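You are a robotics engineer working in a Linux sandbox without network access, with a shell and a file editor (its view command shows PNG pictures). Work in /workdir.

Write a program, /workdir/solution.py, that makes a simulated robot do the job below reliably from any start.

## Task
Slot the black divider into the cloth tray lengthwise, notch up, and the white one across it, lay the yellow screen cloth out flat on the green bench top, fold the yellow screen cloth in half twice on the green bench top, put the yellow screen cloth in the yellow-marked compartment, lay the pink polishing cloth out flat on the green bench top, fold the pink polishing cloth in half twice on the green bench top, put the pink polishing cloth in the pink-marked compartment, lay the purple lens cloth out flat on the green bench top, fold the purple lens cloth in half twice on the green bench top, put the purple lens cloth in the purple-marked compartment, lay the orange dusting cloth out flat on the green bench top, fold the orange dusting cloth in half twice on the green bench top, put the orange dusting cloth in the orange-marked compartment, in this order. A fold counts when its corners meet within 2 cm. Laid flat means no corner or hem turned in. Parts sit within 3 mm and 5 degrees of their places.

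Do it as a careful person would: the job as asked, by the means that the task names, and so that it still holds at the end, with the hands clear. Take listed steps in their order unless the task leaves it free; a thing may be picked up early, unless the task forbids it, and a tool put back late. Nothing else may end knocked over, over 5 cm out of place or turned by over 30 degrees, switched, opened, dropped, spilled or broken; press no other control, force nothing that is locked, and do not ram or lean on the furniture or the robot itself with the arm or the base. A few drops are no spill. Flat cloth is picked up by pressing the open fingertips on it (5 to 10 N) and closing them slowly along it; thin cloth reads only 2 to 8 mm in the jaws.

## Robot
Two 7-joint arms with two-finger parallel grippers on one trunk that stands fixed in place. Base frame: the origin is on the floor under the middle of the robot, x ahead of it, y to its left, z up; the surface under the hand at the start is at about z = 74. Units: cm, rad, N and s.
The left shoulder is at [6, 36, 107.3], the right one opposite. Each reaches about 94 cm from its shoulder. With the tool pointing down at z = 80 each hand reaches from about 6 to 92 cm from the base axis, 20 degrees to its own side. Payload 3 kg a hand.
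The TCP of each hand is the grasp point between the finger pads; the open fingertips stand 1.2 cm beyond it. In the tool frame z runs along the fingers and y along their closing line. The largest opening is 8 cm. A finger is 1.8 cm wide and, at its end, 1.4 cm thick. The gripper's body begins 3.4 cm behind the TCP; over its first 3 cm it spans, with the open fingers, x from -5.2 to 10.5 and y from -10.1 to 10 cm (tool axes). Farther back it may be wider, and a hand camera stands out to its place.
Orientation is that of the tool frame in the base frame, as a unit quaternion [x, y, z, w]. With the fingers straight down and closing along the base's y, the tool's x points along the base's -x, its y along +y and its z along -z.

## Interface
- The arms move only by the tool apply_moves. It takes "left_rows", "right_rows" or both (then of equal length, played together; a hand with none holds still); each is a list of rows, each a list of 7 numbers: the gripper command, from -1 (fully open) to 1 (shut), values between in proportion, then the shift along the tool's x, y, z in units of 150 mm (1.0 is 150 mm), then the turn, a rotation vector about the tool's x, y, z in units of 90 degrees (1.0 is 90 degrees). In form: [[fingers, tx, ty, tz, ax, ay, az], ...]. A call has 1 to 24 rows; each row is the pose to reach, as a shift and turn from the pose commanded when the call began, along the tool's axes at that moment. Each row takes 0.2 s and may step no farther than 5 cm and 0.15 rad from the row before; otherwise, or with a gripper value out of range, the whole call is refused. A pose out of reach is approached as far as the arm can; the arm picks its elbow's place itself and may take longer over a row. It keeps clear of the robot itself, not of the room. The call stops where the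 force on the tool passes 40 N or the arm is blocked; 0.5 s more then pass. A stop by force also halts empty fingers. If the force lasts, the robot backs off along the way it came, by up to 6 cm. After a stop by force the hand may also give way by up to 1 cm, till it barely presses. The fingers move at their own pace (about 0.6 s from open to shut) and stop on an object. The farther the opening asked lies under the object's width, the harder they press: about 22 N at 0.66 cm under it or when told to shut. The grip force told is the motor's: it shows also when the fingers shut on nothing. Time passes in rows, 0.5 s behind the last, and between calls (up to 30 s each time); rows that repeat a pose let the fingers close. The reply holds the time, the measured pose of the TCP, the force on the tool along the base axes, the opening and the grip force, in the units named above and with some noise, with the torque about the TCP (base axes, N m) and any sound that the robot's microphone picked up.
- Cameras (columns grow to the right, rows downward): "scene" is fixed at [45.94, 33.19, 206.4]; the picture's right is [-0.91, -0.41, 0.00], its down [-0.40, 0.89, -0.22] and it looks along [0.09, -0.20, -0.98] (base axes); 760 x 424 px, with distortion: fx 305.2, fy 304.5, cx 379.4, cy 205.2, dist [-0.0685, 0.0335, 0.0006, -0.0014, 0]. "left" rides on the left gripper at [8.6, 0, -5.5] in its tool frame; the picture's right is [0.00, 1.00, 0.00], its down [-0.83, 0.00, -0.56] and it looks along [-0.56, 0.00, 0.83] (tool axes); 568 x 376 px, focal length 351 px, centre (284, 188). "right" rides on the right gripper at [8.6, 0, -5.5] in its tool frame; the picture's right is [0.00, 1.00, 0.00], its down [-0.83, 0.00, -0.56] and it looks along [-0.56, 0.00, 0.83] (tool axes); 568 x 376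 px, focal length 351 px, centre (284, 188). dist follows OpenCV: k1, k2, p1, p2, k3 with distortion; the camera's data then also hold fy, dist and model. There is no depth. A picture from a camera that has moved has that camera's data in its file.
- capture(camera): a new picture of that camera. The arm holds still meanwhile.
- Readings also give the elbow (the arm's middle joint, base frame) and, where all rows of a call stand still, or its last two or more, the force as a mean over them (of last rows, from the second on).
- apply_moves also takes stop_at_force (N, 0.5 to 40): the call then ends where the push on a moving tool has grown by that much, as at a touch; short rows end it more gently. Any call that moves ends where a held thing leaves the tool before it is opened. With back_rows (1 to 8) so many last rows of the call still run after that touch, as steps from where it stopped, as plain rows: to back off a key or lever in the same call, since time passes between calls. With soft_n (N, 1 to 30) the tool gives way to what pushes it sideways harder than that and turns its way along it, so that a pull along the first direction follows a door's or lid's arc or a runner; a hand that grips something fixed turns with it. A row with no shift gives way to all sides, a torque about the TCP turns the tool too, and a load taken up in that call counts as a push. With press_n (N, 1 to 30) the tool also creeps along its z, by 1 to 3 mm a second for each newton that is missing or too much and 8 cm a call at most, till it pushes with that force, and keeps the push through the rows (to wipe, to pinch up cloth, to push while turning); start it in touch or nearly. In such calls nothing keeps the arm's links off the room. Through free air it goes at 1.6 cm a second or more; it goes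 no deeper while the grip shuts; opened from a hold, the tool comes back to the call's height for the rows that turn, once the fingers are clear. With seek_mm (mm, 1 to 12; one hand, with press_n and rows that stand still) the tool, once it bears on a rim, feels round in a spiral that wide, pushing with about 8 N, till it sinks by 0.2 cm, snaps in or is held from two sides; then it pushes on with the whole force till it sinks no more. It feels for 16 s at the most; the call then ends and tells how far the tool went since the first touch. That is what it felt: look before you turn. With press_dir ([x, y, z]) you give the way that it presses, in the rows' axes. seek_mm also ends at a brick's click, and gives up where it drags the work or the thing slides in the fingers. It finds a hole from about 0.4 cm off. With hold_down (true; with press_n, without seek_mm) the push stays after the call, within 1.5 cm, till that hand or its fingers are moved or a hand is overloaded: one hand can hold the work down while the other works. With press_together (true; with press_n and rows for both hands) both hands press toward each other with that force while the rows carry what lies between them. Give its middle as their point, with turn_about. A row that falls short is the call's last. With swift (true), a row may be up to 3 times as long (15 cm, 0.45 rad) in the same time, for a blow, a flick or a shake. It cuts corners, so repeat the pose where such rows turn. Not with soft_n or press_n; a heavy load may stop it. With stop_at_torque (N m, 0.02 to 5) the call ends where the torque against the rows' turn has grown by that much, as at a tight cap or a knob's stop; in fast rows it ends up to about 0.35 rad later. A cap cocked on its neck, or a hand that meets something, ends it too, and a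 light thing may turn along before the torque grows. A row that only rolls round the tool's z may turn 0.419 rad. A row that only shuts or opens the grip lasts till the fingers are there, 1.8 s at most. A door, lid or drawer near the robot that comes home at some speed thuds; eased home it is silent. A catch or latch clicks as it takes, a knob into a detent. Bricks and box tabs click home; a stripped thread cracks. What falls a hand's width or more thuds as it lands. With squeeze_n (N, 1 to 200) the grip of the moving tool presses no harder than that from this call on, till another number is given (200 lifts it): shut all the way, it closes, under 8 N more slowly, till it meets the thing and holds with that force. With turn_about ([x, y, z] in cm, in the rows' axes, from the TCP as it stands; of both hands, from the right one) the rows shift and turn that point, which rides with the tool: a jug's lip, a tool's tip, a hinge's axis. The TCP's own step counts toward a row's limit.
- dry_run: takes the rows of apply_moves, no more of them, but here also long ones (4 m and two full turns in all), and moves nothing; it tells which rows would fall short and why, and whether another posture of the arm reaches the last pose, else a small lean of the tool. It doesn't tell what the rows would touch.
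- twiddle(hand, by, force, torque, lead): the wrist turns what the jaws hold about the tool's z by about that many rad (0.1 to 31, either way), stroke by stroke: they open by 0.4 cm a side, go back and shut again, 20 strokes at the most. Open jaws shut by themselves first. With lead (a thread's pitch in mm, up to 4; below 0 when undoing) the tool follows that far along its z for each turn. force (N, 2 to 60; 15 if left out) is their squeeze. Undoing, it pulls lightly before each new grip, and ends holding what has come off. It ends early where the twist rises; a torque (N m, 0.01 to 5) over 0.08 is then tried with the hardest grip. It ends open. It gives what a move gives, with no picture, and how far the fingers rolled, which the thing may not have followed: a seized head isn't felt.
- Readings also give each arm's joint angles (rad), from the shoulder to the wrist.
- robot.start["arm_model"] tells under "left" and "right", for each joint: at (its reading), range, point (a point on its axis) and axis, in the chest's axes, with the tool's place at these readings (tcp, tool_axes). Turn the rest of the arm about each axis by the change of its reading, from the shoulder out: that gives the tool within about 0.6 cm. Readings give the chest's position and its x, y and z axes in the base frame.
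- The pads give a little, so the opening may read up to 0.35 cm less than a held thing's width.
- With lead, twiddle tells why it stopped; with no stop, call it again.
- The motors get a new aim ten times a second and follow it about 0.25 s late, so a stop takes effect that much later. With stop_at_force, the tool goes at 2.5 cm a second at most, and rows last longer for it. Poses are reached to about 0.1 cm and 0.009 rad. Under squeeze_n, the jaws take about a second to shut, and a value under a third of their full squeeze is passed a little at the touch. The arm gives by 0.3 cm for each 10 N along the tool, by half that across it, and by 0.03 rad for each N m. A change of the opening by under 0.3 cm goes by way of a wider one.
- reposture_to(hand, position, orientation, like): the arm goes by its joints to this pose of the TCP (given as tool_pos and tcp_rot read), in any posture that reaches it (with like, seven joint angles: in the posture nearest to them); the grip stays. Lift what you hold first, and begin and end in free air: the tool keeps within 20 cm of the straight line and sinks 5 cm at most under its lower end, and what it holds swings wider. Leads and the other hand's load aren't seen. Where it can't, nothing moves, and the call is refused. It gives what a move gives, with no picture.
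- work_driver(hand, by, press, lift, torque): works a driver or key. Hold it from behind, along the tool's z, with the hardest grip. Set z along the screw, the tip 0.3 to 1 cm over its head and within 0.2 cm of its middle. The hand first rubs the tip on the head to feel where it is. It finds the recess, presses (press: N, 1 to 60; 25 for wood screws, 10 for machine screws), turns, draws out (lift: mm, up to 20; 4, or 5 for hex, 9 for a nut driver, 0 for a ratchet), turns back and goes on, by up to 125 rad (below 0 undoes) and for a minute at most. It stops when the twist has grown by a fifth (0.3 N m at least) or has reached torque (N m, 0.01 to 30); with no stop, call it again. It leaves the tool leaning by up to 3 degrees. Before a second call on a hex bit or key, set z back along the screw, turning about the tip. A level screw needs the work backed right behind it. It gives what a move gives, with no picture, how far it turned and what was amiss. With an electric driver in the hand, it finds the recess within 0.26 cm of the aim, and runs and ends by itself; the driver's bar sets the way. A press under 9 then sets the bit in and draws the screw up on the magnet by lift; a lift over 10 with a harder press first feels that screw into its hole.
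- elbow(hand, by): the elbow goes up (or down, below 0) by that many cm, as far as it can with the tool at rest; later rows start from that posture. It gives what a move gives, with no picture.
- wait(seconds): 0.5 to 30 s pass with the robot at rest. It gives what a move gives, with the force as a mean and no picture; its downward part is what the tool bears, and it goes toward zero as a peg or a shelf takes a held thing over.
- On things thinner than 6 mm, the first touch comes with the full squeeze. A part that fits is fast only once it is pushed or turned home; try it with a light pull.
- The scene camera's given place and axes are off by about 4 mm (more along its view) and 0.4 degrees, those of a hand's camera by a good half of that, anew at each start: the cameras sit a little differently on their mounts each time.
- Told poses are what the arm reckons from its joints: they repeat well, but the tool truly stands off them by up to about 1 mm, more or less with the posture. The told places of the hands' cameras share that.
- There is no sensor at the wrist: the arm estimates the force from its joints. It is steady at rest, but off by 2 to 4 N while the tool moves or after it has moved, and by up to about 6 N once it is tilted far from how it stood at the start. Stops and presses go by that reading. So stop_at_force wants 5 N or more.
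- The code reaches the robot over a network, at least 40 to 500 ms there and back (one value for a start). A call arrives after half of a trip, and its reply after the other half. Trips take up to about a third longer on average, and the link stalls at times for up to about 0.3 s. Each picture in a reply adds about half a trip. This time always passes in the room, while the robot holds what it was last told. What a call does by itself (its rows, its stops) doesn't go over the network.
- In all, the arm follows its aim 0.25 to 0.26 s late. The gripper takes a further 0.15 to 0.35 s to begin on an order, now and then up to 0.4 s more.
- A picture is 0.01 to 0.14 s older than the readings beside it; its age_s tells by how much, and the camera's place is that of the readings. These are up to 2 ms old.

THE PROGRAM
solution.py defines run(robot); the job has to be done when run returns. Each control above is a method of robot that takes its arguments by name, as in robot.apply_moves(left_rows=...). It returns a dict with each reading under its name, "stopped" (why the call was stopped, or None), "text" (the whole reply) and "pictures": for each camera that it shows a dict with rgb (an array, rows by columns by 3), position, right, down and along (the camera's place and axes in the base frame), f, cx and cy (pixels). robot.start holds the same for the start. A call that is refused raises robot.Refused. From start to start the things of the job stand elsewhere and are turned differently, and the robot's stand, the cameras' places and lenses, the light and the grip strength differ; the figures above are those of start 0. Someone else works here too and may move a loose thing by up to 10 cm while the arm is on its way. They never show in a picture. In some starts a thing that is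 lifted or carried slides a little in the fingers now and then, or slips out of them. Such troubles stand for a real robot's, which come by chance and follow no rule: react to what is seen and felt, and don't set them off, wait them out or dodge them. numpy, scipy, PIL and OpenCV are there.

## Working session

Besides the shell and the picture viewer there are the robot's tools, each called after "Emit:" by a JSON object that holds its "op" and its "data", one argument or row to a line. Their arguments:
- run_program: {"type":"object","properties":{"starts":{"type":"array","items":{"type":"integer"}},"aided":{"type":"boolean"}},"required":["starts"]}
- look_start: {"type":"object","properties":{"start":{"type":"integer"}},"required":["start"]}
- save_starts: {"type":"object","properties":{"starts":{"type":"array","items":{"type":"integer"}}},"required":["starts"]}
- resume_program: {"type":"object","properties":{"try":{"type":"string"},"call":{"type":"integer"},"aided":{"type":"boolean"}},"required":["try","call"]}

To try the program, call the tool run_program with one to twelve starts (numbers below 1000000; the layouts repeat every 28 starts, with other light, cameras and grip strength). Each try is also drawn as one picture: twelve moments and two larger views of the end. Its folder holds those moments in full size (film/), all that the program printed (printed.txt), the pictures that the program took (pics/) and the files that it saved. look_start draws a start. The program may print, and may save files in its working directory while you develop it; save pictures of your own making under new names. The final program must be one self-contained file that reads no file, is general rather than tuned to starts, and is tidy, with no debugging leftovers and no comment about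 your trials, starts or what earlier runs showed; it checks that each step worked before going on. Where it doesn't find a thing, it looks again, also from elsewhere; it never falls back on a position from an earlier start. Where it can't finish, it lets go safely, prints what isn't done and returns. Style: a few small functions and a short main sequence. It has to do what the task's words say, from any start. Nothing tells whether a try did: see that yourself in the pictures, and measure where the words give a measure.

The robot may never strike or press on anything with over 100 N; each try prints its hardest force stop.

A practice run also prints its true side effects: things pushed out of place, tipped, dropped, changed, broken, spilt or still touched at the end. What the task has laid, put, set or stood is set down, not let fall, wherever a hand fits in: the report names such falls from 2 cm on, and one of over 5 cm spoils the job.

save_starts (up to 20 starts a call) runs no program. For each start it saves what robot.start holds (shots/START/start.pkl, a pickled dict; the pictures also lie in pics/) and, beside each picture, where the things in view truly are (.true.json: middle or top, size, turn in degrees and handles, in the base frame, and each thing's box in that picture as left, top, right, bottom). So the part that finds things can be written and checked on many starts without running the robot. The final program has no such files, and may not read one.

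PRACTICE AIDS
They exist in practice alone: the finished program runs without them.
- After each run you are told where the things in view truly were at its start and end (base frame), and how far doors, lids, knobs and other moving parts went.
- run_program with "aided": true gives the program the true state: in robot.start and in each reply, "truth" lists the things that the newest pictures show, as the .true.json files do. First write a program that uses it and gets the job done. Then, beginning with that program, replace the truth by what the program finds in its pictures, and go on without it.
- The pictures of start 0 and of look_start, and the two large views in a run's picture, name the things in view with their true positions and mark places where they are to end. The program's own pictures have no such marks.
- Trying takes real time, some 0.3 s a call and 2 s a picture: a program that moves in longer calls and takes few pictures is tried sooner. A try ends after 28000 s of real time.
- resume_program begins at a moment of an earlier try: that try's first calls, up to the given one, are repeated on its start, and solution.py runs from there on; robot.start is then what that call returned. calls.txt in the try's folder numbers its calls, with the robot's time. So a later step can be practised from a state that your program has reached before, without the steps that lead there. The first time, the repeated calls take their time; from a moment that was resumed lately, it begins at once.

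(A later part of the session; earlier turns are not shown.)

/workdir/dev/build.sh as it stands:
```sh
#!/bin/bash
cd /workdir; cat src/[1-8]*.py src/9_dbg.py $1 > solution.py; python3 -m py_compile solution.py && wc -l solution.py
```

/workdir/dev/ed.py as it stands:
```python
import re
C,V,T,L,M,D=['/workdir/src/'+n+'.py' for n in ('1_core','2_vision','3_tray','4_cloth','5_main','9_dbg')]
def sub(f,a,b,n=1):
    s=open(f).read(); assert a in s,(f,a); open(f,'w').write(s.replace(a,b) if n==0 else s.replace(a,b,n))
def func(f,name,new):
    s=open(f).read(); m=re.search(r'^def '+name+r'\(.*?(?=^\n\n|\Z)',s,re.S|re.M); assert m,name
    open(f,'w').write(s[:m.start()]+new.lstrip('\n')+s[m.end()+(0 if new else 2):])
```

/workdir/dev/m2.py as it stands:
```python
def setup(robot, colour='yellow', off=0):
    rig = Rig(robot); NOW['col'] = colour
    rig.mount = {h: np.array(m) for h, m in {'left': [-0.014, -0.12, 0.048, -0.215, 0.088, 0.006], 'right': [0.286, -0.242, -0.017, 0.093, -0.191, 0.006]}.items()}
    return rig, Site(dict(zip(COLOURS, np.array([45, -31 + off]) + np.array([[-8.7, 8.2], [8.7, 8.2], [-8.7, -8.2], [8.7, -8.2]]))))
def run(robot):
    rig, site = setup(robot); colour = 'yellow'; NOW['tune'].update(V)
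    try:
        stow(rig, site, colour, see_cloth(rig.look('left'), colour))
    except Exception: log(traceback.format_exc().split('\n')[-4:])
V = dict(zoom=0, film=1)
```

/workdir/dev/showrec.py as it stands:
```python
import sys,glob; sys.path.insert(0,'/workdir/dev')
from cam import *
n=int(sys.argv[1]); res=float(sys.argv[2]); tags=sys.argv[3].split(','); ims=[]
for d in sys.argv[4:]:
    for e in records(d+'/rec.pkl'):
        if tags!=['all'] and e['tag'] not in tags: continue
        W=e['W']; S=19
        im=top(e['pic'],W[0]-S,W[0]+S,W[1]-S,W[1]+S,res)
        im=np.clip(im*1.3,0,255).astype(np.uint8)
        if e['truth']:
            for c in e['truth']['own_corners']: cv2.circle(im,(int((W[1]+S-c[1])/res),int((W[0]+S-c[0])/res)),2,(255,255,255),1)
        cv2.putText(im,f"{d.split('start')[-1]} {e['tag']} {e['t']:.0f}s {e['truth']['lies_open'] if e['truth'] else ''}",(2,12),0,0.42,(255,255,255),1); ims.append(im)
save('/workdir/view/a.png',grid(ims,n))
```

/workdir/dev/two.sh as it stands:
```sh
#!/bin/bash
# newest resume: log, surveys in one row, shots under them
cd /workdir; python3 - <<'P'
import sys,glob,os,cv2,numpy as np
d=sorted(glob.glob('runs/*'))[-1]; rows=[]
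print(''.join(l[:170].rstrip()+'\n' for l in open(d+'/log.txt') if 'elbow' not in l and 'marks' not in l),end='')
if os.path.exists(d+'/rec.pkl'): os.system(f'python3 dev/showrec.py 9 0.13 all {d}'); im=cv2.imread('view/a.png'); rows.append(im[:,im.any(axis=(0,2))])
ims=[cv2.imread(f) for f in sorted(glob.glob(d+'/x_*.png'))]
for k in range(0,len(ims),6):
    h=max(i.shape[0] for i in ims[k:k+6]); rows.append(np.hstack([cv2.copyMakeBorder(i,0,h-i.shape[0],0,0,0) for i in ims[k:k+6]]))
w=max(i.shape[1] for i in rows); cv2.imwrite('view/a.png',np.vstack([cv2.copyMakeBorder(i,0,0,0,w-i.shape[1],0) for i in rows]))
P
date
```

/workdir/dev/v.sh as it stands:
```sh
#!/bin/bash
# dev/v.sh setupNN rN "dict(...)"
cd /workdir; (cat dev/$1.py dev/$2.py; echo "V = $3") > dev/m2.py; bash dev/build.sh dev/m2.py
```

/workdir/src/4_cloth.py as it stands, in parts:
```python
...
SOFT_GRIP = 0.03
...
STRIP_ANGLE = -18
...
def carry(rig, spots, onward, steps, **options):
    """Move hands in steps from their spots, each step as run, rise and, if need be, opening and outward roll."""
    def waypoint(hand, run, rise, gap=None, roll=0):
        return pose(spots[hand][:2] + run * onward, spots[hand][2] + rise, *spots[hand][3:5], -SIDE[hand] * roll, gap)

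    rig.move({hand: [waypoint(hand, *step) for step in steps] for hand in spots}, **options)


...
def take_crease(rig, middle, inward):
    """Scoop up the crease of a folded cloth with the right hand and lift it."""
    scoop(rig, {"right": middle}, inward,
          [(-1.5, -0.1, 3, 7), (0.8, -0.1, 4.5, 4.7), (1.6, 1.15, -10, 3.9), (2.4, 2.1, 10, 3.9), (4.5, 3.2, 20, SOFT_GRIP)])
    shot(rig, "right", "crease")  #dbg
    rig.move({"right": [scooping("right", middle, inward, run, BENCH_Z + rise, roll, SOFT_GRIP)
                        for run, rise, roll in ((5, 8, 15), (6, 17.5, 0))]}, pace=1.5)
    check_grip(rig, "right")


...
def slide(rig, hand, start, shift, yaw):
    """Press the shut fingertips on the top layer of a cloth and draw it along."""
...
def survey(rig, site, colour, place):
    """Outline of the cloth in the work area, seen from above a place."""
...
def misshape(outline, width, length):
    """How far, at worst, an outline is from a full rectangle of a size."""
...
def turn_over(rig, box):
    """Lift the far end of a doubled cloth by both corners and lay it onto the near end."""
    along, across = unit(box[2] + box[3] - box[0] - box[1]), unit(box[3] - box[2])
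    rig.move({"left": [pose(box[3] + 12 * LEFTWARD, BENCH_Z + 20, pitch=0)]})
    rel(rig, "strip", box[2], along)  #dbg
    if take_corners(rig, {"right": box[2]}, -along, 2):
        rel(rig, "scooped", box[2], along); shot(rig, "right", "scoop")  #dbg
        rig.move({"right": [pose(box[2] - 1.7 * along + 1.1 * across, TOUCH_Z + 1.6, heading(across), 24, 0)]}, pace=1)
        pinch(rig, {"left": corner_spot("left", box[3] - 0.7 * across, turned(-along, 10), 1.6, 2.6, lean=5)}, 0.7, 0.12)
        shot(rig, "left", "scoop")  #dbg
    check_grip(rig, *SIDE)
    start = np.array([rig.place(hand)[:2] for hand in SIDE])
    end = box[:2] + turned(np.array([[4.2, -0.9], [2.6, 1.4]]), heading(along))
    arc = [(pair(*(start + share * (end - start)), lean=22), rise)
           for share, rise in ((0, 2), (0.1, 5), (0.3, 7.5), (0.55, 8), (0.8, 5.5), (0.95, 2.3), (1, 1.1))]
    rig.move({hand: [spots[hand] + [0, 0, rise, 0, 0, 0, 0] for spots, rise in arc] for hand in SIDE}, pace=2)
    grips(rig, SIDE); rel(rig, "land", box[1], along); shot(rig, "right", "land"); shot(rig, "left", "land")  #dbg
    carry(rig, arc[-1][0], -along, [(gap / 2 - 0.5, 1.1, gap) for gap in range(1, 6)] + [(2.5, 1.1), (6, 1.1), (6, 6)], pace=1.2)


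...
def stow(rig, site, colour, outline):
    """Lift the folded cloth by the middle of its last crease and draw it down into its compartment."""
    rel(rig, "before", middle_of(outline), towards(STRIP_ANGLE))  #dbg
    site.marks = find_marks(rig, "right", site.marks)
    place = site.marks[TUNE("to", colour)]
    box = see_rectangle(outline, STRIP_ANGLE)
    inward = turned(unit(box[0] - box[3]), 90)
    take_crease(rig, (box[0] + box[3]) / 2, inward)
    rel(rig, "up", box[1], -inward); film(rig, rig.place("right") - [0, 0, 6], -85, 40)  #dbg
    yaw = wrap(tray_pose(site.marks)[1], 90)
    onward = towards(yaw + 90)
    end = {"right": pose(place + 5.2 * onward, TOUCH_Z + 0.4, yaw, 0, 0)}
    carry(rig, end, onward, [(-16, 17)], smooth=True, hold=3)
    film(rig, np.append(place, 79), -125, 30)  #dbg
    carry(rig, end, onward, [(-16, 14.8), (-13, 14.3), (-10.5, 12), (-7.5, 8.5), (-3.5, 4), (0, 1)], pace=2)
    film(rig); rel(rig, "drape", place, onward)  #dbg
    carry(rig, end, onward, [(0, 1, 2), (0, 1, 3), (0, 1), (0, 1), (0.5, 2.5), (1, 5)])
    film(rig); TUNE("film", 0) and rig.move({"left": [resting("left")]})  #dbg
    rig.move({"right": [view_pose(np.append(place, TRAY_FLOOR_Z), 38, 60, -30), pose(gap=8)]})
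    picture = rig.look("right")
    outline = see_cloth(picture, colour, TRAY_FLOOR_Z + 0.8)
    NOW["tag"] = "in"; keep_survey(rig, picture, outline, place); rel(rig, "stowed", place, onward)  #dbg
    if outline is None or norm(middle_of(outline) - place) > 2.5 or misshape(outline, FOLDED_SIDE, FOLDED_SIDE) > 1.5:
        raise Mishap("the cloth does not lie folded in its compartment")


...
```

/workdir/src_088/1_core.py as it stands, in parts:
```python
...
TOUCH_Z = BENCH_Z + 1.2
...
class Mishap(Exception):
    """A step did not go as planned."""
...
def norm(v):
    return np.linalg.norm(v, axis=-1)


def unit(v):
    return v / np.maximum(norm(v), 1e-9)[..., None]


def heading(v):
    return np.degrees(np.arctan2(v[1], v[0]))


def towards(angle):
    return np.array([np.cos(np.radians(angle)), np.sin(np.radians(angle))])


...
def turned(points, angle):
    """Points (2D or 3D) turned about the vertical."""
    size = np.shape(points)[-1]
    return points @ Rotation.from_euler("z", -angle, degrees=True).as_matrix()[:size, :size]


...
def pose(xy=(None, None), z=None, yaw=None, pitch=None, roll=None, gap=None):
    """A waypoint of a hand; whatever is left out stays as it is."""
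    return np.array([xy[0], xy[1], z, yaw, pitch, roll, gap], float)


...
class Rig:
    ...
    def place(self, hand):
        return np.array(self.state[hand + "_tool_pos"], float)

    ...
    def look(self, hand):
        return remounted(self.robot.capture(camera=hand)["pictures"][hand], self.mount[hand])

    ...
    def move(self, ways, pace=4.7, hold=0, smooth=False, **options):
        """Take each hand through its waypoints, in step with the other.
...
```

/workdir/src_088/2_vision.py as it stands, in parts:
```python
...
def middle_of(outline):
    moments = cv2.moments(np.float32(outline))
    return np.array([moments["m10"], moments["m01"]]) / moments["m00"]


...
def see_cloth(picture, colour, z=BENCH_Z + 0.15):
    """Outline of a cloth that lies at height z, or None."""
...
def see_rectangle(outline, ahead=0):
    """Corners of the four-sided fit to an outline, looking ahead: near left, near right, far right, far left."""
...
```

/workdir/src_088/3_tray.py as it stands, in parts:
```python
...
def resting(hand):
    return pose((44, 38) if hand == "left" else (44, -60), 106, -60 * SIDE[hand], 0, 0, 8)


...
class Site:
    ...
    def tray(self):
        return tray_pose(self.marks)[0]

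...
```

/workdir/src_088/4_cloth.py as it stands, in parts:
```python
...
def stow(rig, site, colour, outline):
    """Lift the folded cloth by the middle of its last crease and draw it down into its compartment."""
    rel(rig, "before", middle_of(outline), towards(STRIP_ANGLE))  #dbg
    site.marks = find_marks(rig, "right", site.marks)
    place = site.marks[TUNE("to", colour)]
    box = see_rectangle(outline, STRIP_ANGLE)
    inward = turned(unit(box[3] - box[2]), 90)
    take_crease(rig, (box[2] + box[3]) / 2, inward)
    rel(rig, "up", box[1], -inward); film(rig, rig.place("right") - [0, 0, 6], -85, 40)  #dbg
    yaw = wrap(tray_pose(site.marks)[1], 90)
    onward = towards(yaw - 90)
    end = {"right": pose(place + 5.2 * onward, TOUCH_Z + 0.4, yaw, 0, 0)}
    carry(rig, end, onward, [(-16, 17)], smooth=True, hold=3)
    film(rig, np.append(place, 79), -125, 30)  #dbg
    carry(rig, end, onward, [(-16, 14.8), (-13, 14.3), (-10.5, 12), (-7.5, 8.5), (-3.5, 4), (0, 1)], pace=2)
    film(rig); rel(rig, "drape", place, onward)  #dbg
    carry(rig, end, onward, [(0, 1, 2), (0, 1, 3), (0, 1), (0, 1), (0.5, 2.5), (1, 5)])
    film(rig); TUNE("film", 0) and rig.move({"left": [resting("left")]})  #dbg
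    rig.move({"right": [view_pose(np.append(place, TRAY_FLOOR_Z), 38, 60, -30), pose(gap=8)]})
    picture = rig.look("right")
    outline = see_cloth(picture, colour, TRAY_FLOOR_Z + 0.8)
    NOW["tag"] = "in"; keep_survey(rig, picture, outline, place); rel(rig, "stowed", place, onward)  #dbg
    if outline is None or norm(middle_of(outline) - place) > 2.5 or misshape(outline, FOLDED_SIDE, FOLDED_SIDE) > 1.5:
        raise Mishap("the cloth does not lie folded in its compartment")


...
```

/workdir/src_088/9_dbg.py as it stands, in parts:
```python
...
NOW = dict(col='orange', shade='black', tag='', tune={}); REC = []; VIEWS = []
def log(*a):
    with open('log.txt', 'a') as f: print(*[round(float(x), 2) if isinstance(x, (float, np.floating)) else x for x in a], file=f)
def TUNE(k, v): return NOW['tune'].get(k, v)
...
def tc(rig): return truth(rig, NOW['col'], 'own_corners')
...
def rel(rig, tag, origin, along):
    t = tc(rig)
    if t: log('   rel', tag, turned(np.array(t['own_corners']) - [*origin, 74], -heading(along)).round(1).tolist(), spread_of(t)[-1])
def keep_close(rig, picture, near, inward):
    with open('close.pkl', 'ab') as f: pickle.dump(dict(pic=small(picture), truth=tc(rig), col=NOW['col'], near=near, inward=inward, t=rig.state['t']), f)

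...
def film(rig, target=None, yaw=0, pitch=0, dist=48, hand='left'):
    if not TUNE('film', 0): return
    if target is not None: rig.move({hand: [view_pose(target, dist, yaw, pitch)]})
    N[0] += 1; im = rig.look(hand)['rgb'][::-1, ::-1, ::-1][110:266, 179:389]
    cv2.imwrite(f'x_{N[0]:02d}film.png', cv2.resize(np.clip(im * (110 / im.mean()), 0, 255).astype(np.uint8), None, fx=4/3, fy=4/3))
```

Emit:
{"op": "resume_program", "data": {
  "try": "072_start32",
  "call": 194,
  "aided": true
}}

```text
start 32: the program ran to its end; ended at 504 s after 22 calls; force stops 0; side effects: none; picture: runs/094_start32/film.png
truly, at the start (base frame, cm): black divider middle [68.6, 5.7, 76.5], turned -80.0 degrees; white divider middle [73.8, 6.6, 76.5], turned -80.0 degrees; yellow screen cloth middle [35.2, 27.4, 75.7], its own corners [[38.9, 26.5, 74.1], [34.3, 35.1, 74.1], [31.3, 21.8, 74.6], [36.6, 16.1, 74.2]], 22% lying open; green bench top top [63.0, 2.5, 74.0], turned 90.0 degrees; yellow-marked compartment top [36.3, -22.8, 74.4], turned -90.0 degrees; pink polishing cloth middle [37.8, 51.6, 75.8], its own corners [[39.9, 44.9, 74.1], [32.3, 53.0, 74.1], [33.4, 63.5, 74.1], [42.4, 48.2, 74.2]], 38% lying open; pink-marked compartment top [53.7, -22.8, 74.4], turned -90.0 degrees; purple lens cloth middle [59.2, 52.7, 75.5], its own corners [[61.9, 57.5, 74.1], [56.0, 63.1, 74.1], [49.4, 58.6, 75.8], [58.7, 49.1, 74.1]], 38% lying open; purple-marked compartment top [36.3, -39.2, 74.4], turned -90.0 degrees; orange dusting cloth middle [64.5, 19.1, 77.4], its own corners [[62.5, 12.9, 74.9], [57.1, 19.4, 74.1], [61.9, 18.4, 78.7], [74.6, 16.9, 77.0]], 23% lying open; orange-marked compartment top [53.7, -39.2, 74.4], turned -90.0 degrees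; divider stand middle [71.2, 6.1, 75.0], turned -80.0 degrees; cloth tray middle [45.0, -31.0, 76.0], turned -90.0 degrees
truly, at the end (base frame, cm): black divider middle [44.9, -30.2, 76.1], turned 179.0 degrees; white divider middle [44.9, -30.2, 76.1], turned -91.0 degrees; yellow screen cloth middle [37.7, -22.5, 75.6], its own corners [[30.4, -26.9, 75.5], [31.8, -27.0, 76.3], [40.8, -25.7, 74.5], [39.6, -26.8, 74.5]], 27% lying open; green bench top top [63.0, 2.5, 74.0], turned 90.0 degrees; yellow-marked compartment top [36.3, -21.9, 74.4], turned -91.0 degrees; pink polishing cloth middle [37.8, 51.6, 75.8], its own corners [[39.9, 44.9, 74.1], [32.3, 53.0, 74.1], [33.4, 63.5, 74.1], [42.4, 48.2, 74.2]], 38% lying open; pink-marked compartment top [53.7, -22.2, 74.4], turned -91.0 degrees; purple lens cloth middle [59.2, 52.7, 75.5], its own corners [[61.9, 57.5, 74.1], [56.0, 63.1, 74.1], [49.4, 58.6, 75.8], [58.7, 49.1, 74.1]], 38% lying open; purple-marked compartment top [36.0, -38.3, 74.4], turned -91.0 degrees; orange dusting cloth middle [84.3, 33.4, 76.1], its own corners [[79.6, 31.6, 74.1], [77.7, 32.6, 74.1], [78.4, 37.2, 74.2], [85.6, 31.7, 74.1]], 25% lying open; orange-marked compartment top [53.4, -38.6, 74.4], turned -91.0 degrees; cloth tray middle [44.9, -30.2, 76.0], turned -91.0 degrees
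```

```bash
cd /workdir && bash dev/two.sh
```

```text
   rel before [[-6.3, -5.8, 0.5], [-6.2, -6.2, 0.7], [-5.6, -6.1, 0.1], [-5.3, -6.5, 0.2]] 1.2
   scoop 480.7 {'right': (73.97, 0.29)}
   grips 0.29 6.7 [ 3.5 -1.  11.5]
   rel up [[8.1, -0.8, 7.0], [5.6, -2.9, 7.2], [6.8, -7.1, 0.1], [5.6, -7.4, 0.1]] 9.8
   rel drape [[-4.9, 5.9, 1.7], [-4.7, 4.0, 2.6], [-3.9, -4.6, 0.5], [-4.9, -3.4, 0.5]] 10.6
 survey yellow in t 503.9 area 170 (0.27, 78.3) [ 1.6  1.6  8.   9.3  9.3 10.5]
   rel stowed [[-4.2, 5.9, 1.5], [-4.3, 4.5, 2.3], [-3.0, -4.5, 0.5], [-4.1, -3.3, 0.5]] 10.5
  shape [13.01 14.11 12.93 12.98] blunt 2.10 ragged 1.34
['  File "solution.py", line 1080, in stow', '    raise Mishap("the cloth does not lie folded in its compartment")', '<run_path>.Mishap: the cloth does not lie folded in
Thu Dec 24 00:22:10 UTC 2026
```

View /workdir/view/a.png

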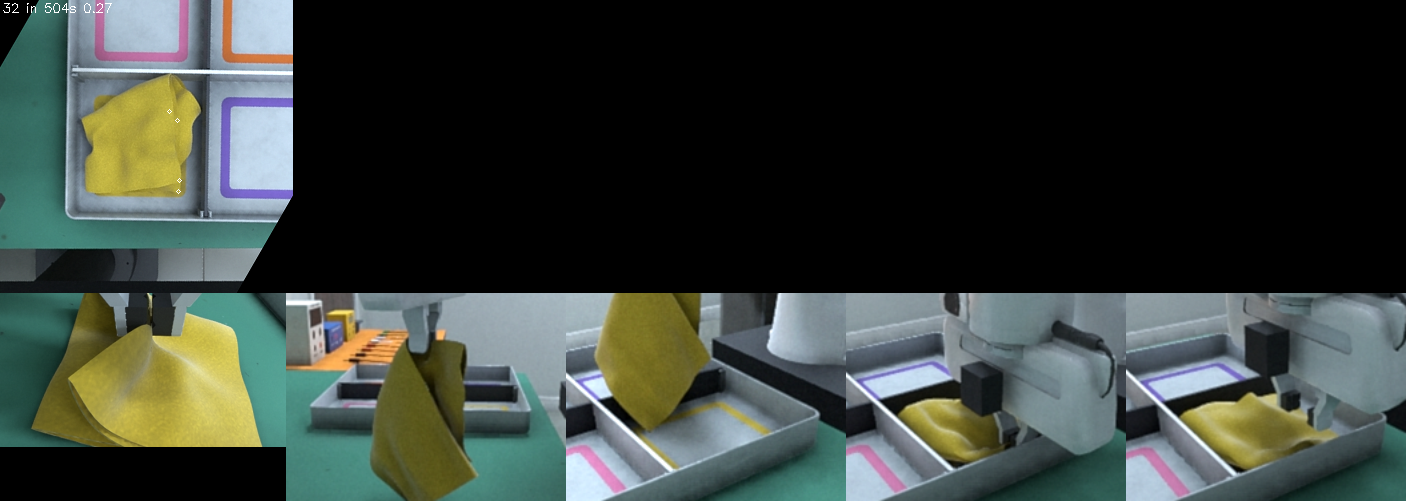

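```bash
cd /workdir; python3 - <<'P'
exec(open('dev/ed.py').read())
sub(L,'''    inward = turned(unit(box[0] - box[3]), 90)
    take_crease(rig, (box[0] + box[3]) / 2, inward)
''','''    inward = turned(unit(box[3] - box[2]), 90)
    take_crease(rig, box[2] + TUNE("at", 0.5) * (box[3] - box[2]), inward)
''')
sub(L,'onward = towards(yaw + 90)','onward = towards(yaw - 90)')
sub(L,'[(-1.5, -0.1, 3, 7), (0.8, -0.1, 4.5, 4.7), (1.6, 1.15, -10, 3.9), (2.4, 2.1, 10, 3.9), (4.5, 3.2, 20, SOFT_GRIP)])','TUNE("cs", [(-1.5, -0.1, 3, 7), (0.8, -0.1, 4.5, 4.7), (1.6, 1.15, -10, 3.9), (2.4, 2.1, 10, 3.9), (4.5, 3.2, 20, SOFT_GRIP)]))')
P
cat > dev/r19.py <<'E'
def run(robot):
    rig, site = setup(robot); colour = 'yellow'; NOW['tune'].update(V)
    outline = see_cloth(rig.look('left'), colour); home = middle_of(outline) + [3, 0]; onward = towards(STRIP_ANGLE)
    rel(rig, "before", middle_of(outline), onward)
    for v in V['seq']:
      NOW['tune'].update(v); log(v)
      try:
        box = see_rectangle(outline, STRIP_ANGLE); rig.move({'left': [resting('left')]})
        take_crease(rig, box[2] + TUNE("at", 0.5) * (box[3] - box[2]), turned(unit(box[3] - box[2]), 90))
        rel(rig, "up", rig.place("right")[:2], onward)
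        end = {"right": pose(home + 5.2 * onward, TOUCH_Z, STRIP_ANGLE + 90, 0, 0)}
        carry(rig, end, onward, [(-16, 17)], smooth=True, hold=3)
        carry(rig, end, onward, [(-16, 14.8), (-13, 14.3), (-10.5, 12), (-7.5, 8.5), (-3.5, 4), (0, 1)], pace=2)
        carry(rig, end, onward, [(0, 1, 2), (0.5, 1, 3), (0.5, 1), (0.5, 1), (1, 2.5), (1.5, 5)])
      except Mishap as m: log(m)
      except Exception: log(traceback.format_exc()); return
      outline = survey(rig, site, colour, home); misshape(outline, 12, 12); rel(rig, "after", home, onward)
CA = [(-1.5, -0.1, 3, 7), (0.8, -0.1, 4.5, 4.7), (1.6, 1.15, -10, 3.9), (2.4, 2.1, 10, 3.9), (4.5, 3.2, 20, .03)]
CB = [(-1.3, -0.1, 3, 7), (0.4, -0.1, 4, 5.3), (0.9, 1.1, -8, 4.8), (2, 2.4, 22, 4.5), (4, 3.8, 26, .03)]
E
bash dev/v.sh setup32 r19 "dict(seq=[dict(cs=CB),{},dict(cs=CA),{}])"
```

```text
1238 solution.py
```

Emit:
{"op": "resume_program", "data": {
  "try": "072_start32",
  "call": 194,
  "aided": true
}}

```text
start 32: the program ran to its end; ended at 584 s after 51 calls; force stops 0; side effects: none; picture: runs/095_start32/film.png
truly, at the start (base frame, cm): black divider middle [68.6, 5.7, 76.5], turned -80.0 degrees; white divider middle [73.8, 6.6, 76.5], turned -80.0 degrees; yellow screen cloth middle [35.2, 27.4, 75.7], its own corners [[38.9, 26.5, 74.1], [34.3, 35.1, 74.1], [31.3, 21.8, 74.6], [36.6, 16.1, 74.2]], 22% lying open; green bench top top [63.0, 2.5, 74.0], turned 90.0 degrees; yellow-marked compartment top [36.3, -22.8, 74.4], turned -90.0 degrees; pink polishing cloth middle [37.8, 51.6, 75.8], its own corners [[39.9, 44.9, 74.1], [32.3, 53.0, 74.1], [33.4, 63.5, 74.1], [42.4, 48.2, 74.2]], 38% lying open; pink-marked compartment top [53.7, -22.8, 74.4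], turned -90.0 degrees; purple lens cloth middle [59.2, 52.7, 75.5], its own corners [[61.9, 57.5, 74.1], [56.0, 63.1, 74.1], [49.4, 58.6, 75.8], [58.7, 49.1, 74.1]], 38% lying open; purple-marked compartment top [36.3, -39.2, 74.4], turned -90.0 degrees; orange dusting cloth middle [64.5, 19.1, 77.4], its own corners [[62.5, 12.9, 74.9], [57.1, 19.4, 74.1], [61.9, 18.4, 78.7], [74.6, 16.9, 77.0]], 23% lying open; orange-marked compartment top [53.7, -39.2, 74.4], turned -90.0 degrees; divider stand middle [71.2, 6.1, 75.0], turned -80.0 degrees; cloth tray middle [45.0, -31.0, 76.0], turned -90.0 degrees
truly, at the end (base frame, cm): black divider middle [45.0, -31.0, 76.1], turned -180.0 degrees; white divider middle [45.0, -30.9, 76.1], turned -90.0 degrees; yellow screen cloth middle [47.3, 8.4, 74.9], its own corners [[40.0, 4.2, 74.5], [39.8, 4.5, 74.7], [43.3, 3.2, 74.1], [40.1, 4.9, 74.1]], 24% lying open; green bench top top [63.0, 2.5, 74.0], turned 90.0 degrees; yellow-marked compartment top [36.3, -22.8, 74.4], turned -90.0 degrees; pink polishing cloth middle [37.8, 51.6, 75.8], its own corners [[39.9, 44.9, 74.1], [32.3, 53.0, 74.1], [33.4, 63.5, 74.1], [42.4, 48.2, 74.2]], 38% lying open; pink-marked compartment top [53.7, -22.8, 74.4], turned -90.0 degrees; purple lens cloth middle [59.2, 52.7, 75.5], its own corners [[61.9, 57.5, 74.1], [56.0, 63.1, 74.1], [49.4, 58.6, 75.8], [58.7, 49.1, 74.1]], 38% lying open; orange dusting cloth middle [84.3, 33.4, 76.1], its own corners [[79.6, 31.6, 74.1], [77.7, 32.6, 74.1], [78.4, 37.2, 74.2], [85.6, 31.7, 74.1]], 25% lying open; orange-marked compartment top [53.7, -39.2, 74.4], turned -90.0 degrees; cloth tray middle [45.0, -31.0, 76.0], turned -90.0 degrees; divider stand middle [71.4, 6.2, 75.0], turned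 -81.0 degrees
```

```bash
cd /workdir && bash dev/two.sh
```

```text
   rel before [[-6.3, -5.8, 0.5], [-6.2, -6.2, 0.7], [-5.6, -6.1, 0.1], [-5.3, -6.5, 0.2]] 1.2
{'cs': [(-1.3, -0.1, 3, 7), (0.4, -0.1, 4, 5.3), (0.9, 1.1, -8, 4.8), (2, 2.4, 22, 4.5), (4, 3.8, 26, 0.03)]}
   scoop 477.8 {'right': (73.98, 0.39)}
   grips 0.39 28.2 [ 5.   0.4 12.6]
   rel up [[-0.2, -4.7, 5.5], [-0.4, -5.0, 6.1], [1.5, -6.0, 6.3], [0.7, -5.4, 5.5]] 2.2
 survey yellow  t 493.8 area 154 (0.26, 77.5) [0.4 1.3 1.5 3.1 4.4 4.5]
  shape [12.58 12.66 12.53 11.8 ] blunt 0.45 ragged 0.76
   rel after [[-5.8, -4.9, 0.3], [-5.9, -5.1, 0.6], [-1.6, -6.0, 0.1], [-4.6, -5.4, 0.1]] 4.5
{}
   scoop 509.6 {'right': (73.97, 0.42)}
   grips 0.39 28.2 [ 5.1 -1.2 12.1]
   rel up [[-0.9, -5.1, 5.6], [-1.1, -5.6, 6.4], [1.2, -5.1, 6.6], [-0.2, -5.0, 5.6]] 2.3
 survey yellow  t 523.2 area 153 (0.26, 77.6) [0.4 0.7 1.  3.6 4.1 4.4]
  shape [13.16 13.15 11.93 11.44] blunt 0.82 ragged 0.85
   rel after [[-5.9, -5.0, 0.4], [-6.1, -4.9, 0.7], [-1.8, -5.8, 0.1], [-5.3, -4.9, 0.1]] 4.4
{'cs': [(-1.5, -0.1, 3, 7), (0.8, -0.1, 4.5, 4.7), (1.6, 1.15, -10, 3.9), (2.4, 2.1, 10, 3.9), (4.5, 3.2, 20, 0.03)]}
   scoop 538.8 {'right': (73.98, 0.39)}
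   grips 0.36 27.6 [ 4.6 -0.2 11.4]
   rel up [[-1.2, -4.3, 5.5], [-1.3, -4.9, 6.6], [0.3, -4.6, 7.2], [-0.6, -4.4, 5.7]] 2.3
 survey yellow  t 552.2 area 139 (0.24, 78.2) [0.4 1.1 1.4 3.2 4.3 4.5]
  shape [12.74 12.38 11.87 10.44] blunt 0.62 ragged 0.90
   rel after [[-5.8, -4.0, 0.3], [-5.9, -3.7, 0.6], [-1.6, -4.9, 0.1], [-4.7, -4.3, 0.1]] 4.5
{}
   scoop 567.5 {'right': (73.97, 0.42)}
   grips 0.42 27.1 [ 5.5 -1.3 10.5]
   rel up [[-0.3, -5.8, 7.0], [-0.4, -6.0, 7.9], [1.2, -5.6, 8.2], [0.3, -5.1, 6.8]] 1.9
 survey yellow  t 583.6 area 142 (0.24, 78.0) [0.4 0.8 0.8 3.5 3.6 3.8]
  shape [13.42 12.23 11.32 10.95] blunt 0.99 ragged 0.94
   rel after [[-3.3, -5.6, 0.5], [-3.5, -5.4, 0.7], [0.2, -5.5, 0.1], [-3.4, -4.9, 0.1]] 3.8
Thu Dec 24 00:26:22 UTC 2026
```

View /workdir/view/a.png

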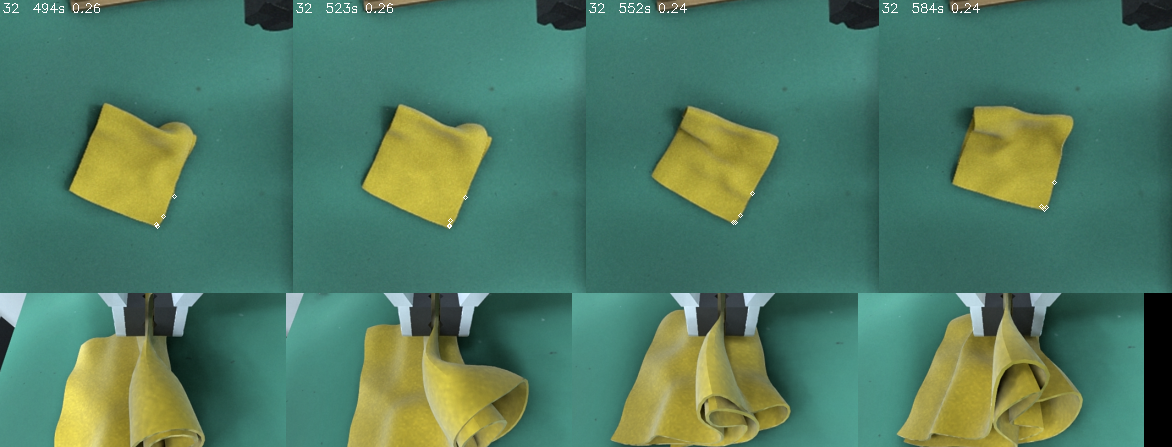

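```bash
cd /workdir; python3 - <<'P'
exec(open('dev/ed.py').read())
sub(L,'[(-1.5, -0.1, 3, 7), (0.8, -0.1, 4.5, 4.7), (1.6, 1.15, -10, 3.9), (2.4, 2.1, 10, 3.9), (4.5, 3.2, 20, SOFT_GRIP)]','[(-1.3, -0.1, 3, 7), (0.4, -0.1, 4, 5.3), (0.9, 1.1, -8, 4.8), (2, 2.4, 22, 4.5), (4, 3.8, 26, SOFT_GRIP)]')
sub(L,'onward = towards(yaw - 90)','onward = towards(yaw + 90) * np.sign(site.tray[1] - place[1])')
sub(L,'[(-16, 17)], smooth','[(-17.5, 17)], smooth')
sub(L,'''    film(rig, np.append(place, 79), -125, 30)  #dbg
    carry(rig, end, onward, [(-16, 14.8), (-13, 14.3), (-10.5, 12), (-7.5, 8.5), (-3.5, 4), (0, 1)], pace=2)
''','''    film(rig, np.append(place, 79), -125, 30); rel(rig, "hang", rig.place("right")[:2], onward)  #dbg
    carry(rig, end, onward, [(-17.5, 11.6), (-11, 11.4), (-7, 9), (-3, 5), (-0.5, 2), (0, 1)], pace=2)
''')
sub(L,'''    rel(rig, "up", box[1], -inward); film(''','''    film(''')
P
bash dev/v.sh setup32 r11 "dict(zoom=0, film=1)"
```

```text
1224 solution.py
```

Emit:
{"op": "resume_program", "data": {
  "try": "072_start32",
  "call": 194,
  "aided": true
}}

```text
start 32: the program ran to its end; ended at 506 s after 22 calls; force stops 0; side effects: none; picture: runs/096_start32/film.png
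truly, at the start (base frame, cm): black divider middle [68.6, 5.7, 76.5], turned -80.0 degrees; white divider middle [73.8, 6.6, 76.5], turned -80.0 degrees; yellow screen cloth middle [35.2, 27.4, 75.7], its own corners [[38.9, 26.5, 74.1], [34.3, 35.1, 74.1], [31.3, 21.8, 74.6], [36.6, 16.1, 74.2]], 22% lying open; green bench top top [63.0, 2.5, 74.0], turned 90.0 degrees; yellow-marked compartment top [36.3, -22.8, 74.4], turned -90.0 degrees; pink polishing cloth middle [37.8, 51.6, 75.8], its own corners [[39.9, 44.9, 74.1], [32.3, 53.0, 74.1], [33.4, 63.5, 74.1], [42.4, 48.2, 74.2]], 38% lying open; pink-marked compartment top [53.7, -22.8, 74.4], turned -90.0 degrees; purple lens cloth middle [59.2, 52.7, 75.5], its own corners [[61.9, 57.5, 74.1], [56.0, 63.1, 74.1], [49.4, 58.6, 75.8], [58.7, 49.1, 74.1]], 38% lying open; purple-marked compartment top [36.3, -39.2, 74.4], turned -90.0 degrees; orange dusting cloth middle [64.5, 19.1, 77.4], its own corners [[62.5, 12.9, 74.9], [57.1, 19.4, 74.1], [61.9, 18.4, 78.7], [74.6, 16.9, 77.0]], 23% lying open; orange-marked compartment top [53.7, -39.2, 74.4], turned -90.0 degrees; divider stand middle [71.2, 6.1, 75.0], turned -80.0 degrees; cloth tray middle [45.0, -31.0, 76.0], turned -90.0 degrees
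truly, at the end (base frame, cm): black divider middle [44.9, -31.6, 76.1], turned -179.0 degrees; white divider middle [44.9, -31.6, 76.1], turned -89.0 degrees; yellow screen cloth middle [35.5, -23.6, 74.9], its own corners [[30.0, -17.5, 74.9], [29.9, -17.5, 75.2], [28.8, -18.8, 74.5], [29.9, -17.5, 74.5]], 26% lying open; green bench top top [63.0, 2.5, 74.0], turned 90.0 degrees; yellow-marked compartment top [36.1, -23.6, 74.4], turned -89.0 degrees; pink polishing cloth middle [37.8, 51.6, 75.8], its own corners [[39.9, 44.9, 74.1], [32.3, 53.0, 74.1], [33.4, 63.5, 74.1], [42.4, 48.2, 74.2]], 38% lying open; pink-marked compartment top [53.5, -23.3, 74.4], turned -89.0 degrees; purple lens cloth middle [59.2, 52.7, 75.5], its own corners [[61.9, 57.5, 74.1], [56.0, 63.1, 74.1], [49.4, 58.6, 75.8], [58.7, 49.1, 74.1]], 38% lying open; purple-marked compartment top [36.4, -40.0, 74.4], turned -89.0 degrees; orange dusting cloth middle [84.3, 33.4, 76.1], its own corners [[79.6, 31.6, 74.1], [77.7, 32.6, 74.1], [78.4, 37.2, 74.2], [85.6, 31.7, 74.1]], 25% lying open; orange-marked compartment top [53.8, -39.7, 74.4], turned -89.0 degrees; cloth tray middle [45.0, -31.7, 76.0], turned -89.0 degrees
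```

```bash
cd /workdir && bash dev/two.sh; cp view/a.png view/a1.png; bash dev/v.sh setup32 r11 "dict(zoom=0, film=1, at=0.3)"
```

```text
   rel before [[-6.3, -5.8, 0.5], [-6.2, -6.2, 0.7], [-5.6, -6.1, 0.1], [-5.3, -6.5, 0.2]] 1.2
   scoop 480.7 {'right': (73.97, 0.42)}
   grips 0.39 28.0 [ 5.7 -1.  12.6]
   rel hang [[-0.2, -5.9, 5.8], [-0.2, -6.3, 6.4], [2.0, -6.4, 6.5], [0.7, -5.9, 5.5]] 2.4
   rel drape [[-6.1, -6.0, 0.9], [-6.0, -6.1, 1.2], [-4.7, -7.2, 0.5], [-6.0, -6.1, 0.5]] 1.9
 survey yellow in t 505.4 area 156 (0.26, 76.6) [0.3 0.4 0.7 1.7 1.8 1.8]
   rel stowed [[-5.3, -6.3, 0.9], [-5.3, -6.4, 1.2], [-4.0, -7.5, 0.5], [-5.3, -6.4, 0.5]] 1.8
  shape [12.14 12.48 12.48 13.05] blunt 0.75 ragged 0.67
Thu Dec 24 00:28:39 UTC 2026
1224 solution.py
```

Emit:
{"op": "resume_program", "data": {
  "try": "072_start32",
  "call": 194,
  "aided": true
}}

```text
start 32: the program ran to its end; ended at 507 s after 22 calls; force stops 0; side effects: none; picture: runs/097_start32/film.png
truly, at the start (base frame, cm): black divider middle [68.6, 5.7, 76.5], turned -80.0 degrees; white divider middle [73.8, 6.6, 76.5], turned -80.0 degrees; yellow screen cloth middle [35.2, 27.4, 75.7], its own corners [[38.9, 26.5, 74.1], [34.3, 35.1, 74.1], [31.3, 21.8, 74.6], [36.6, 16.1, 74.2]], 22% lying open; green bench top top [63.0, 2.5, 74.0], turned 90.0 degrees; yellow-marked compartment top [36.3, -22.8, 74.4], turned -90.0 degrees; pink polishing cloth middle [37.8, 51.6, 75.8], its own corners [[39.9, 44.9, 74.1], [32.3, 53.0, 74.1], [33.4, 63.5, 74.1], [42.4, 48.2, 74.2]], 38% lying open; pink-marked compartment top [53.7, -22.8, 74.4], turned -90.0 degrees; purple lens cloth middle [59.2, 52.7, 75.5], its own corners [[61.9, 57.5, 74.1], [56.0, 63.1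, 74.1], [49.4, 58.6, 75.8], [58.7, 49.1, 74.1]], 38% lying open; purple-marked compartment top [36.3, -39.2, 74.4], turned -90.0 degrees; orange dusting cloth middle [64.5, 19.1, 77.4], its own corners [[62.5, 12.9, 74.9], [57.1, 19.4, 74.1], [61.9, 18.4, 78.7], [74.6, 16.9, 77.0]], 23% lying open; orange-marked compartment top [53.7, -39.2, 74.4], turned -90.0 degrees; divider stand middle [71.2, 6.1, 75.0], turned -80.0 degrees; cloth tray middle [45.0, -31.0, 76.0], turned -90.0 degrees
truly, at the end (base frame, cm): black divider middle [44.8, -31.5, 76.1], turned -179.0 degrees; white divider middle [44.9, -31.5, 76.1], turned -89.0 degrees; yellow screen cloth middle [37.4, -23.0, 74.9], its own corners [[31.3, -17.7, 75.1], [31.3, -18.0, 75.4], [30.1, -19.0, 74.5], [31.1, -17.7, 74.8]], 27% lying open; green bench top top [63.0, 2.5, 74.0], turned 90.0 degrees; yellow-marked compartment top [36.1, -23.5, 74.4], turned -89.0 degrees; pink polishing cloth middle [37.8, 51.6, 75.8], its own corners [[39.9, 44.9, 74.1], [32.3, 53.0, 74.1], [33.4, 63.5, 74.1], [42.4, 48.2, 74.2]], 38% lying open; pink-marked compartment top [53.5, -23.2, 74.4], turned -89.0 degrees; purple lens cloth middle [59.2, 52.7, 75.5], its own corners [[61.9, 57.5, 74.1], [56.0, 63.1, 74.1], [49.4, 58.6, 75.8], [58.7, 49.1, 74.1]], 38% lying open; purple-marked compartment top [36.4, -39.9, 74.4], turned -89.0 degrees; orange dusting cloth middle [84.3, 33.4, 76.1], its own corners [[79.6, 31.6, 74.1], [77.7, 32.6, 74.1], [78.4, 37.2, 74.2], [85.6, 31.7, 74.1]], 25% lying open; orange-marked compartment top [53.8, -39.6, 74.4], turned -89.0 degrees; cloth tray middle [44.9, -31.6, 76.0], turned -89.0 degrees
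```

```bash
cd /workdir && bash dev/two.sh; python3 -c "
import cv2,numpy as np
a,b=cv2.imread('view/a1.png'),cv2.imread('view/a.png'); w=min(a.shape[1],b.shape[1]); cv2.imwrite('view/a.png',np.vstack([a[:,:w],b[:,:w]]))"
```

```text
   rel before [[-6.3, -5.8, 0.5], [-6.2, -6.2, 0.7], [-5.6, -6.1, 0.1], [-5.3, -6.5, 0.2]] 1.2
   scoop 480.8 {'right': (73.99, 0.39)}
   grips 0.36 9.4 [ 4.4  2.  12.3]
   rel hang [[-1.0, -4.1, 5.5], [-0.9, -4.2, 6.1], [1.2, -4.4, 6.0], [-0.0, -4.1, 5.2]] 2.3
   rel drape [[-5.5, -4.7, 1.1], [-5.1, -4.7, 1.5], [-4.3, -6.0, 0.5], [-5.5, -4.9, 0.8]] 1.9
 survey yellow in t 506.5 area 174 (0.27, 76.9) [0.4 0.4 0.7 1.7 1.8 1.9]
   rel stowed [[-5.0, -5.0, 1.1], [-4.7, -5.0, 1.4], [-3.7, -6.2, 0.5], [-5.0, -5.2, 0.8]] 1.9
  shape [11.89 14.65 12.97 13.7 ] blunt 0.86 ragged 0.71
['  File "solution.py", line 1080, in stow', '    raise Mishap("the cloth does not lie folded in its compartment")', '<run_path>.Mishap: the cloth does not lie folded in
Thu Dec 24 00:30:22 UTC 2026
```

View /workdir/view/a.png

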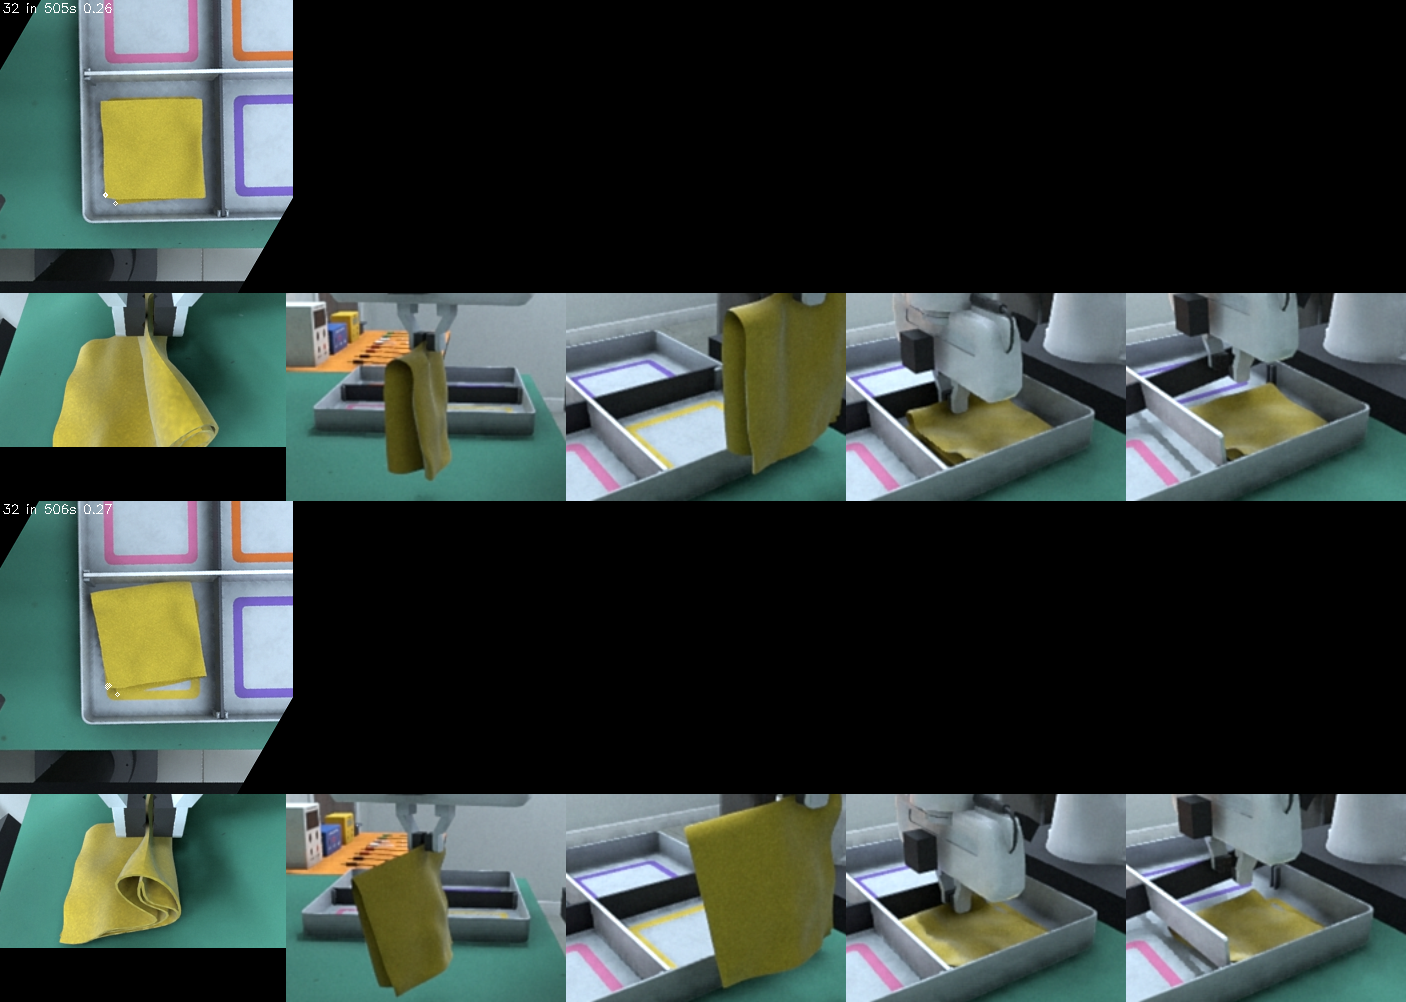

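```bash
cd /workdir; cat dev/showclose.py; grep -h "rel" runs/077*/log.txt | cut -c1-140; python3 dev/showclose.py 3 1 runs/089* runs/093* runs/066*
```

```text
import sys,pickle,cv2,numpy as np,os
exec(open('/workdir/src/1_core.py').read()+open('/workdir/src/2_vision.py').read())
ims=[]
for d in sys.argv[3:]:
    if not os.path.exists(d+'/close.pkl'): continue
    f=open(d+'/close.pkl','rb')
    while True:
        try: r=pickle.load(f)
        except EOFError: break
        p=dict(r['pic'],rgb=cv2.imdecode(r['pic']['rgb'],1)); im=np.ascontiguousarray(np.clip(p['rgb'][...,::-1]*(110/p['rgb'].mean()),0,255).astype(np.uint8))
        top=see_top_layer(p,r['col'],74.8)
        if top is not None: cv2.polylines(im,[np.int32(project(p,np.c_[top,[74.8]*len(top)]).round())],True,(255,0,0),1)
        if r['truth']:
            for q in project(p,np.array(r['truth']['own_corners'])): cv2.circle(im,tuple(int(x) for x in q),3,(0,0,255),-1)
        im=cv2.resize(im[::-1,::-1][60:340,114:454],None,fx=float(sys.argv[2]),fy=float(sys.argv[2]),interpolation=cv2.INTER_AREA)
        cv2.putText(im,f"{d.split('start')[-1]} {r['t']:.0f}",(3,im.shape[0]-5),0,.45,(255,255,255)); ims.append(im)
n=min(int(sys.argv[1]),len(ims)); ims+=[ims[0]*0]*(-len(ims)%n)
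cv2.imwrite('/workdir/view/b.png',np.vstack([np.hstack(ims[i:i+n]) for i in range(0,len(ims),n)]))
   rel before [[-6.3, -5.8, 0.5], [-6.2, -6.2, 0.7], [-5.6, -6.1, 0.1], [-5.3, -6.5, 0.2]] 1.2
   rel up [[7.2, 0.6, 3.0], [7.1, 0.3, 3.6], [9.0, 0.7, 3.4], [7.9, 0.8, 2.8]] 1.9
   rel drape [[-6.9, -5.6, 1.1], [-6.3, -6.1, 1.3], [-6.1, -6.6, 0.5], [-7.0, -5.7, 0.7]] 1.4
   rel stowed [[-6.9, -5.7, 1.1], [-6.3, -6.1, 1.3], [-6.1, -6.6, 0.5], [-7.0, -5.7, 0.7]] 1.3
```

View /workdir/view/b.png

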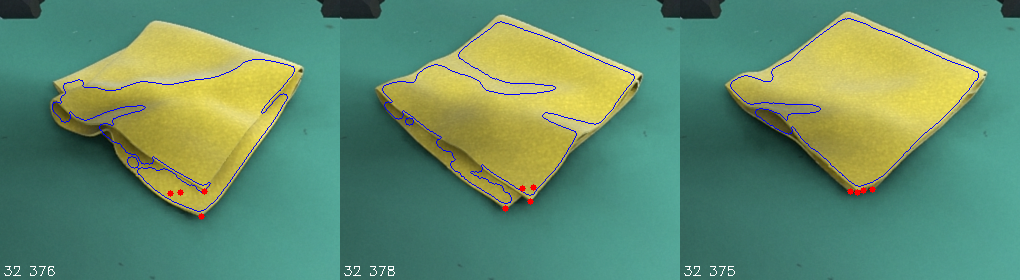

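```bash
cd /workdir && python3 - <<'P'
exec(open('dev/ed.py').read())
sub(L,'place + 5.2 * onward','place + 5 * onward')
sub(L,'[(0, 1, 2), (0, 1, 3), (0, 1), (0, 1), (0.5, 2.5), (1, 5)])\n    film','[(-0.5, 1, 1), (-0.8, 1, 2), (-0.8, 1), (-0.8, 1), (-0.5, 2.5), (0.5, 5)])\n    film')
sub(L,'box[2] + TUNE("at", 0.5) * (box[3] - box[2])','(box[2] + box[3]) / 2')
sub(L,'    rel(rig, "strip", box[2], along)  #dbg','    order(rig, box); rel(rig, "strip", box[2], along)  #dbg')
sub(D,'''    if t: log('   rel', tag, turned(np.array(t['own_corners']) -''','''    if t: log('   rel', tag, turned(np.array(t['own_corners'])[NOW.get('order', [0, 1, 2, 3])] -''')
sub(D,"near=near, inward","order=NOW.get('order'), near=near, inward")
open(D,'a').write('''
def order(rig, box):
    t = tc(rig)
    if t:
        c = np.array(t['own_corners']); k = np.argsort(norm(c[:, :2] - box[2]))
        NOW['order'] = sorted(k[:2], key=lambda i: c[i, 2]) + sorted(k[2:], key=lambda i: -c[i, 2])
''')
P
cat > dev/m4.py <<'E'
NOW['tune'].update(steps=3, tries=2, f2=2.0)
_top = top_corner
def match_corners(rig, colour, near, inward):
    for k in range(3):
        with suppress(Mishap): _top(rig, colour, near, inward)
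        c = np.array(tc(rig)['own_corners'])[NOW['order'], :2]; along = turned(inward, -45)
        rel(rig, "match", near, along)
        shift = c[2:].mean(0) + 0.6 * along - c[0]
        if norm(shift) > 5: raise Mishap("top far off")
        if norm(shift) < 0.6 or k == 2: return
        slide(rig, "right", c[0] + 2.4 * inward, shift, heading(inward))
E
bash dev/build.sh dev/m4.py
```

```text
1231 solution.py
```

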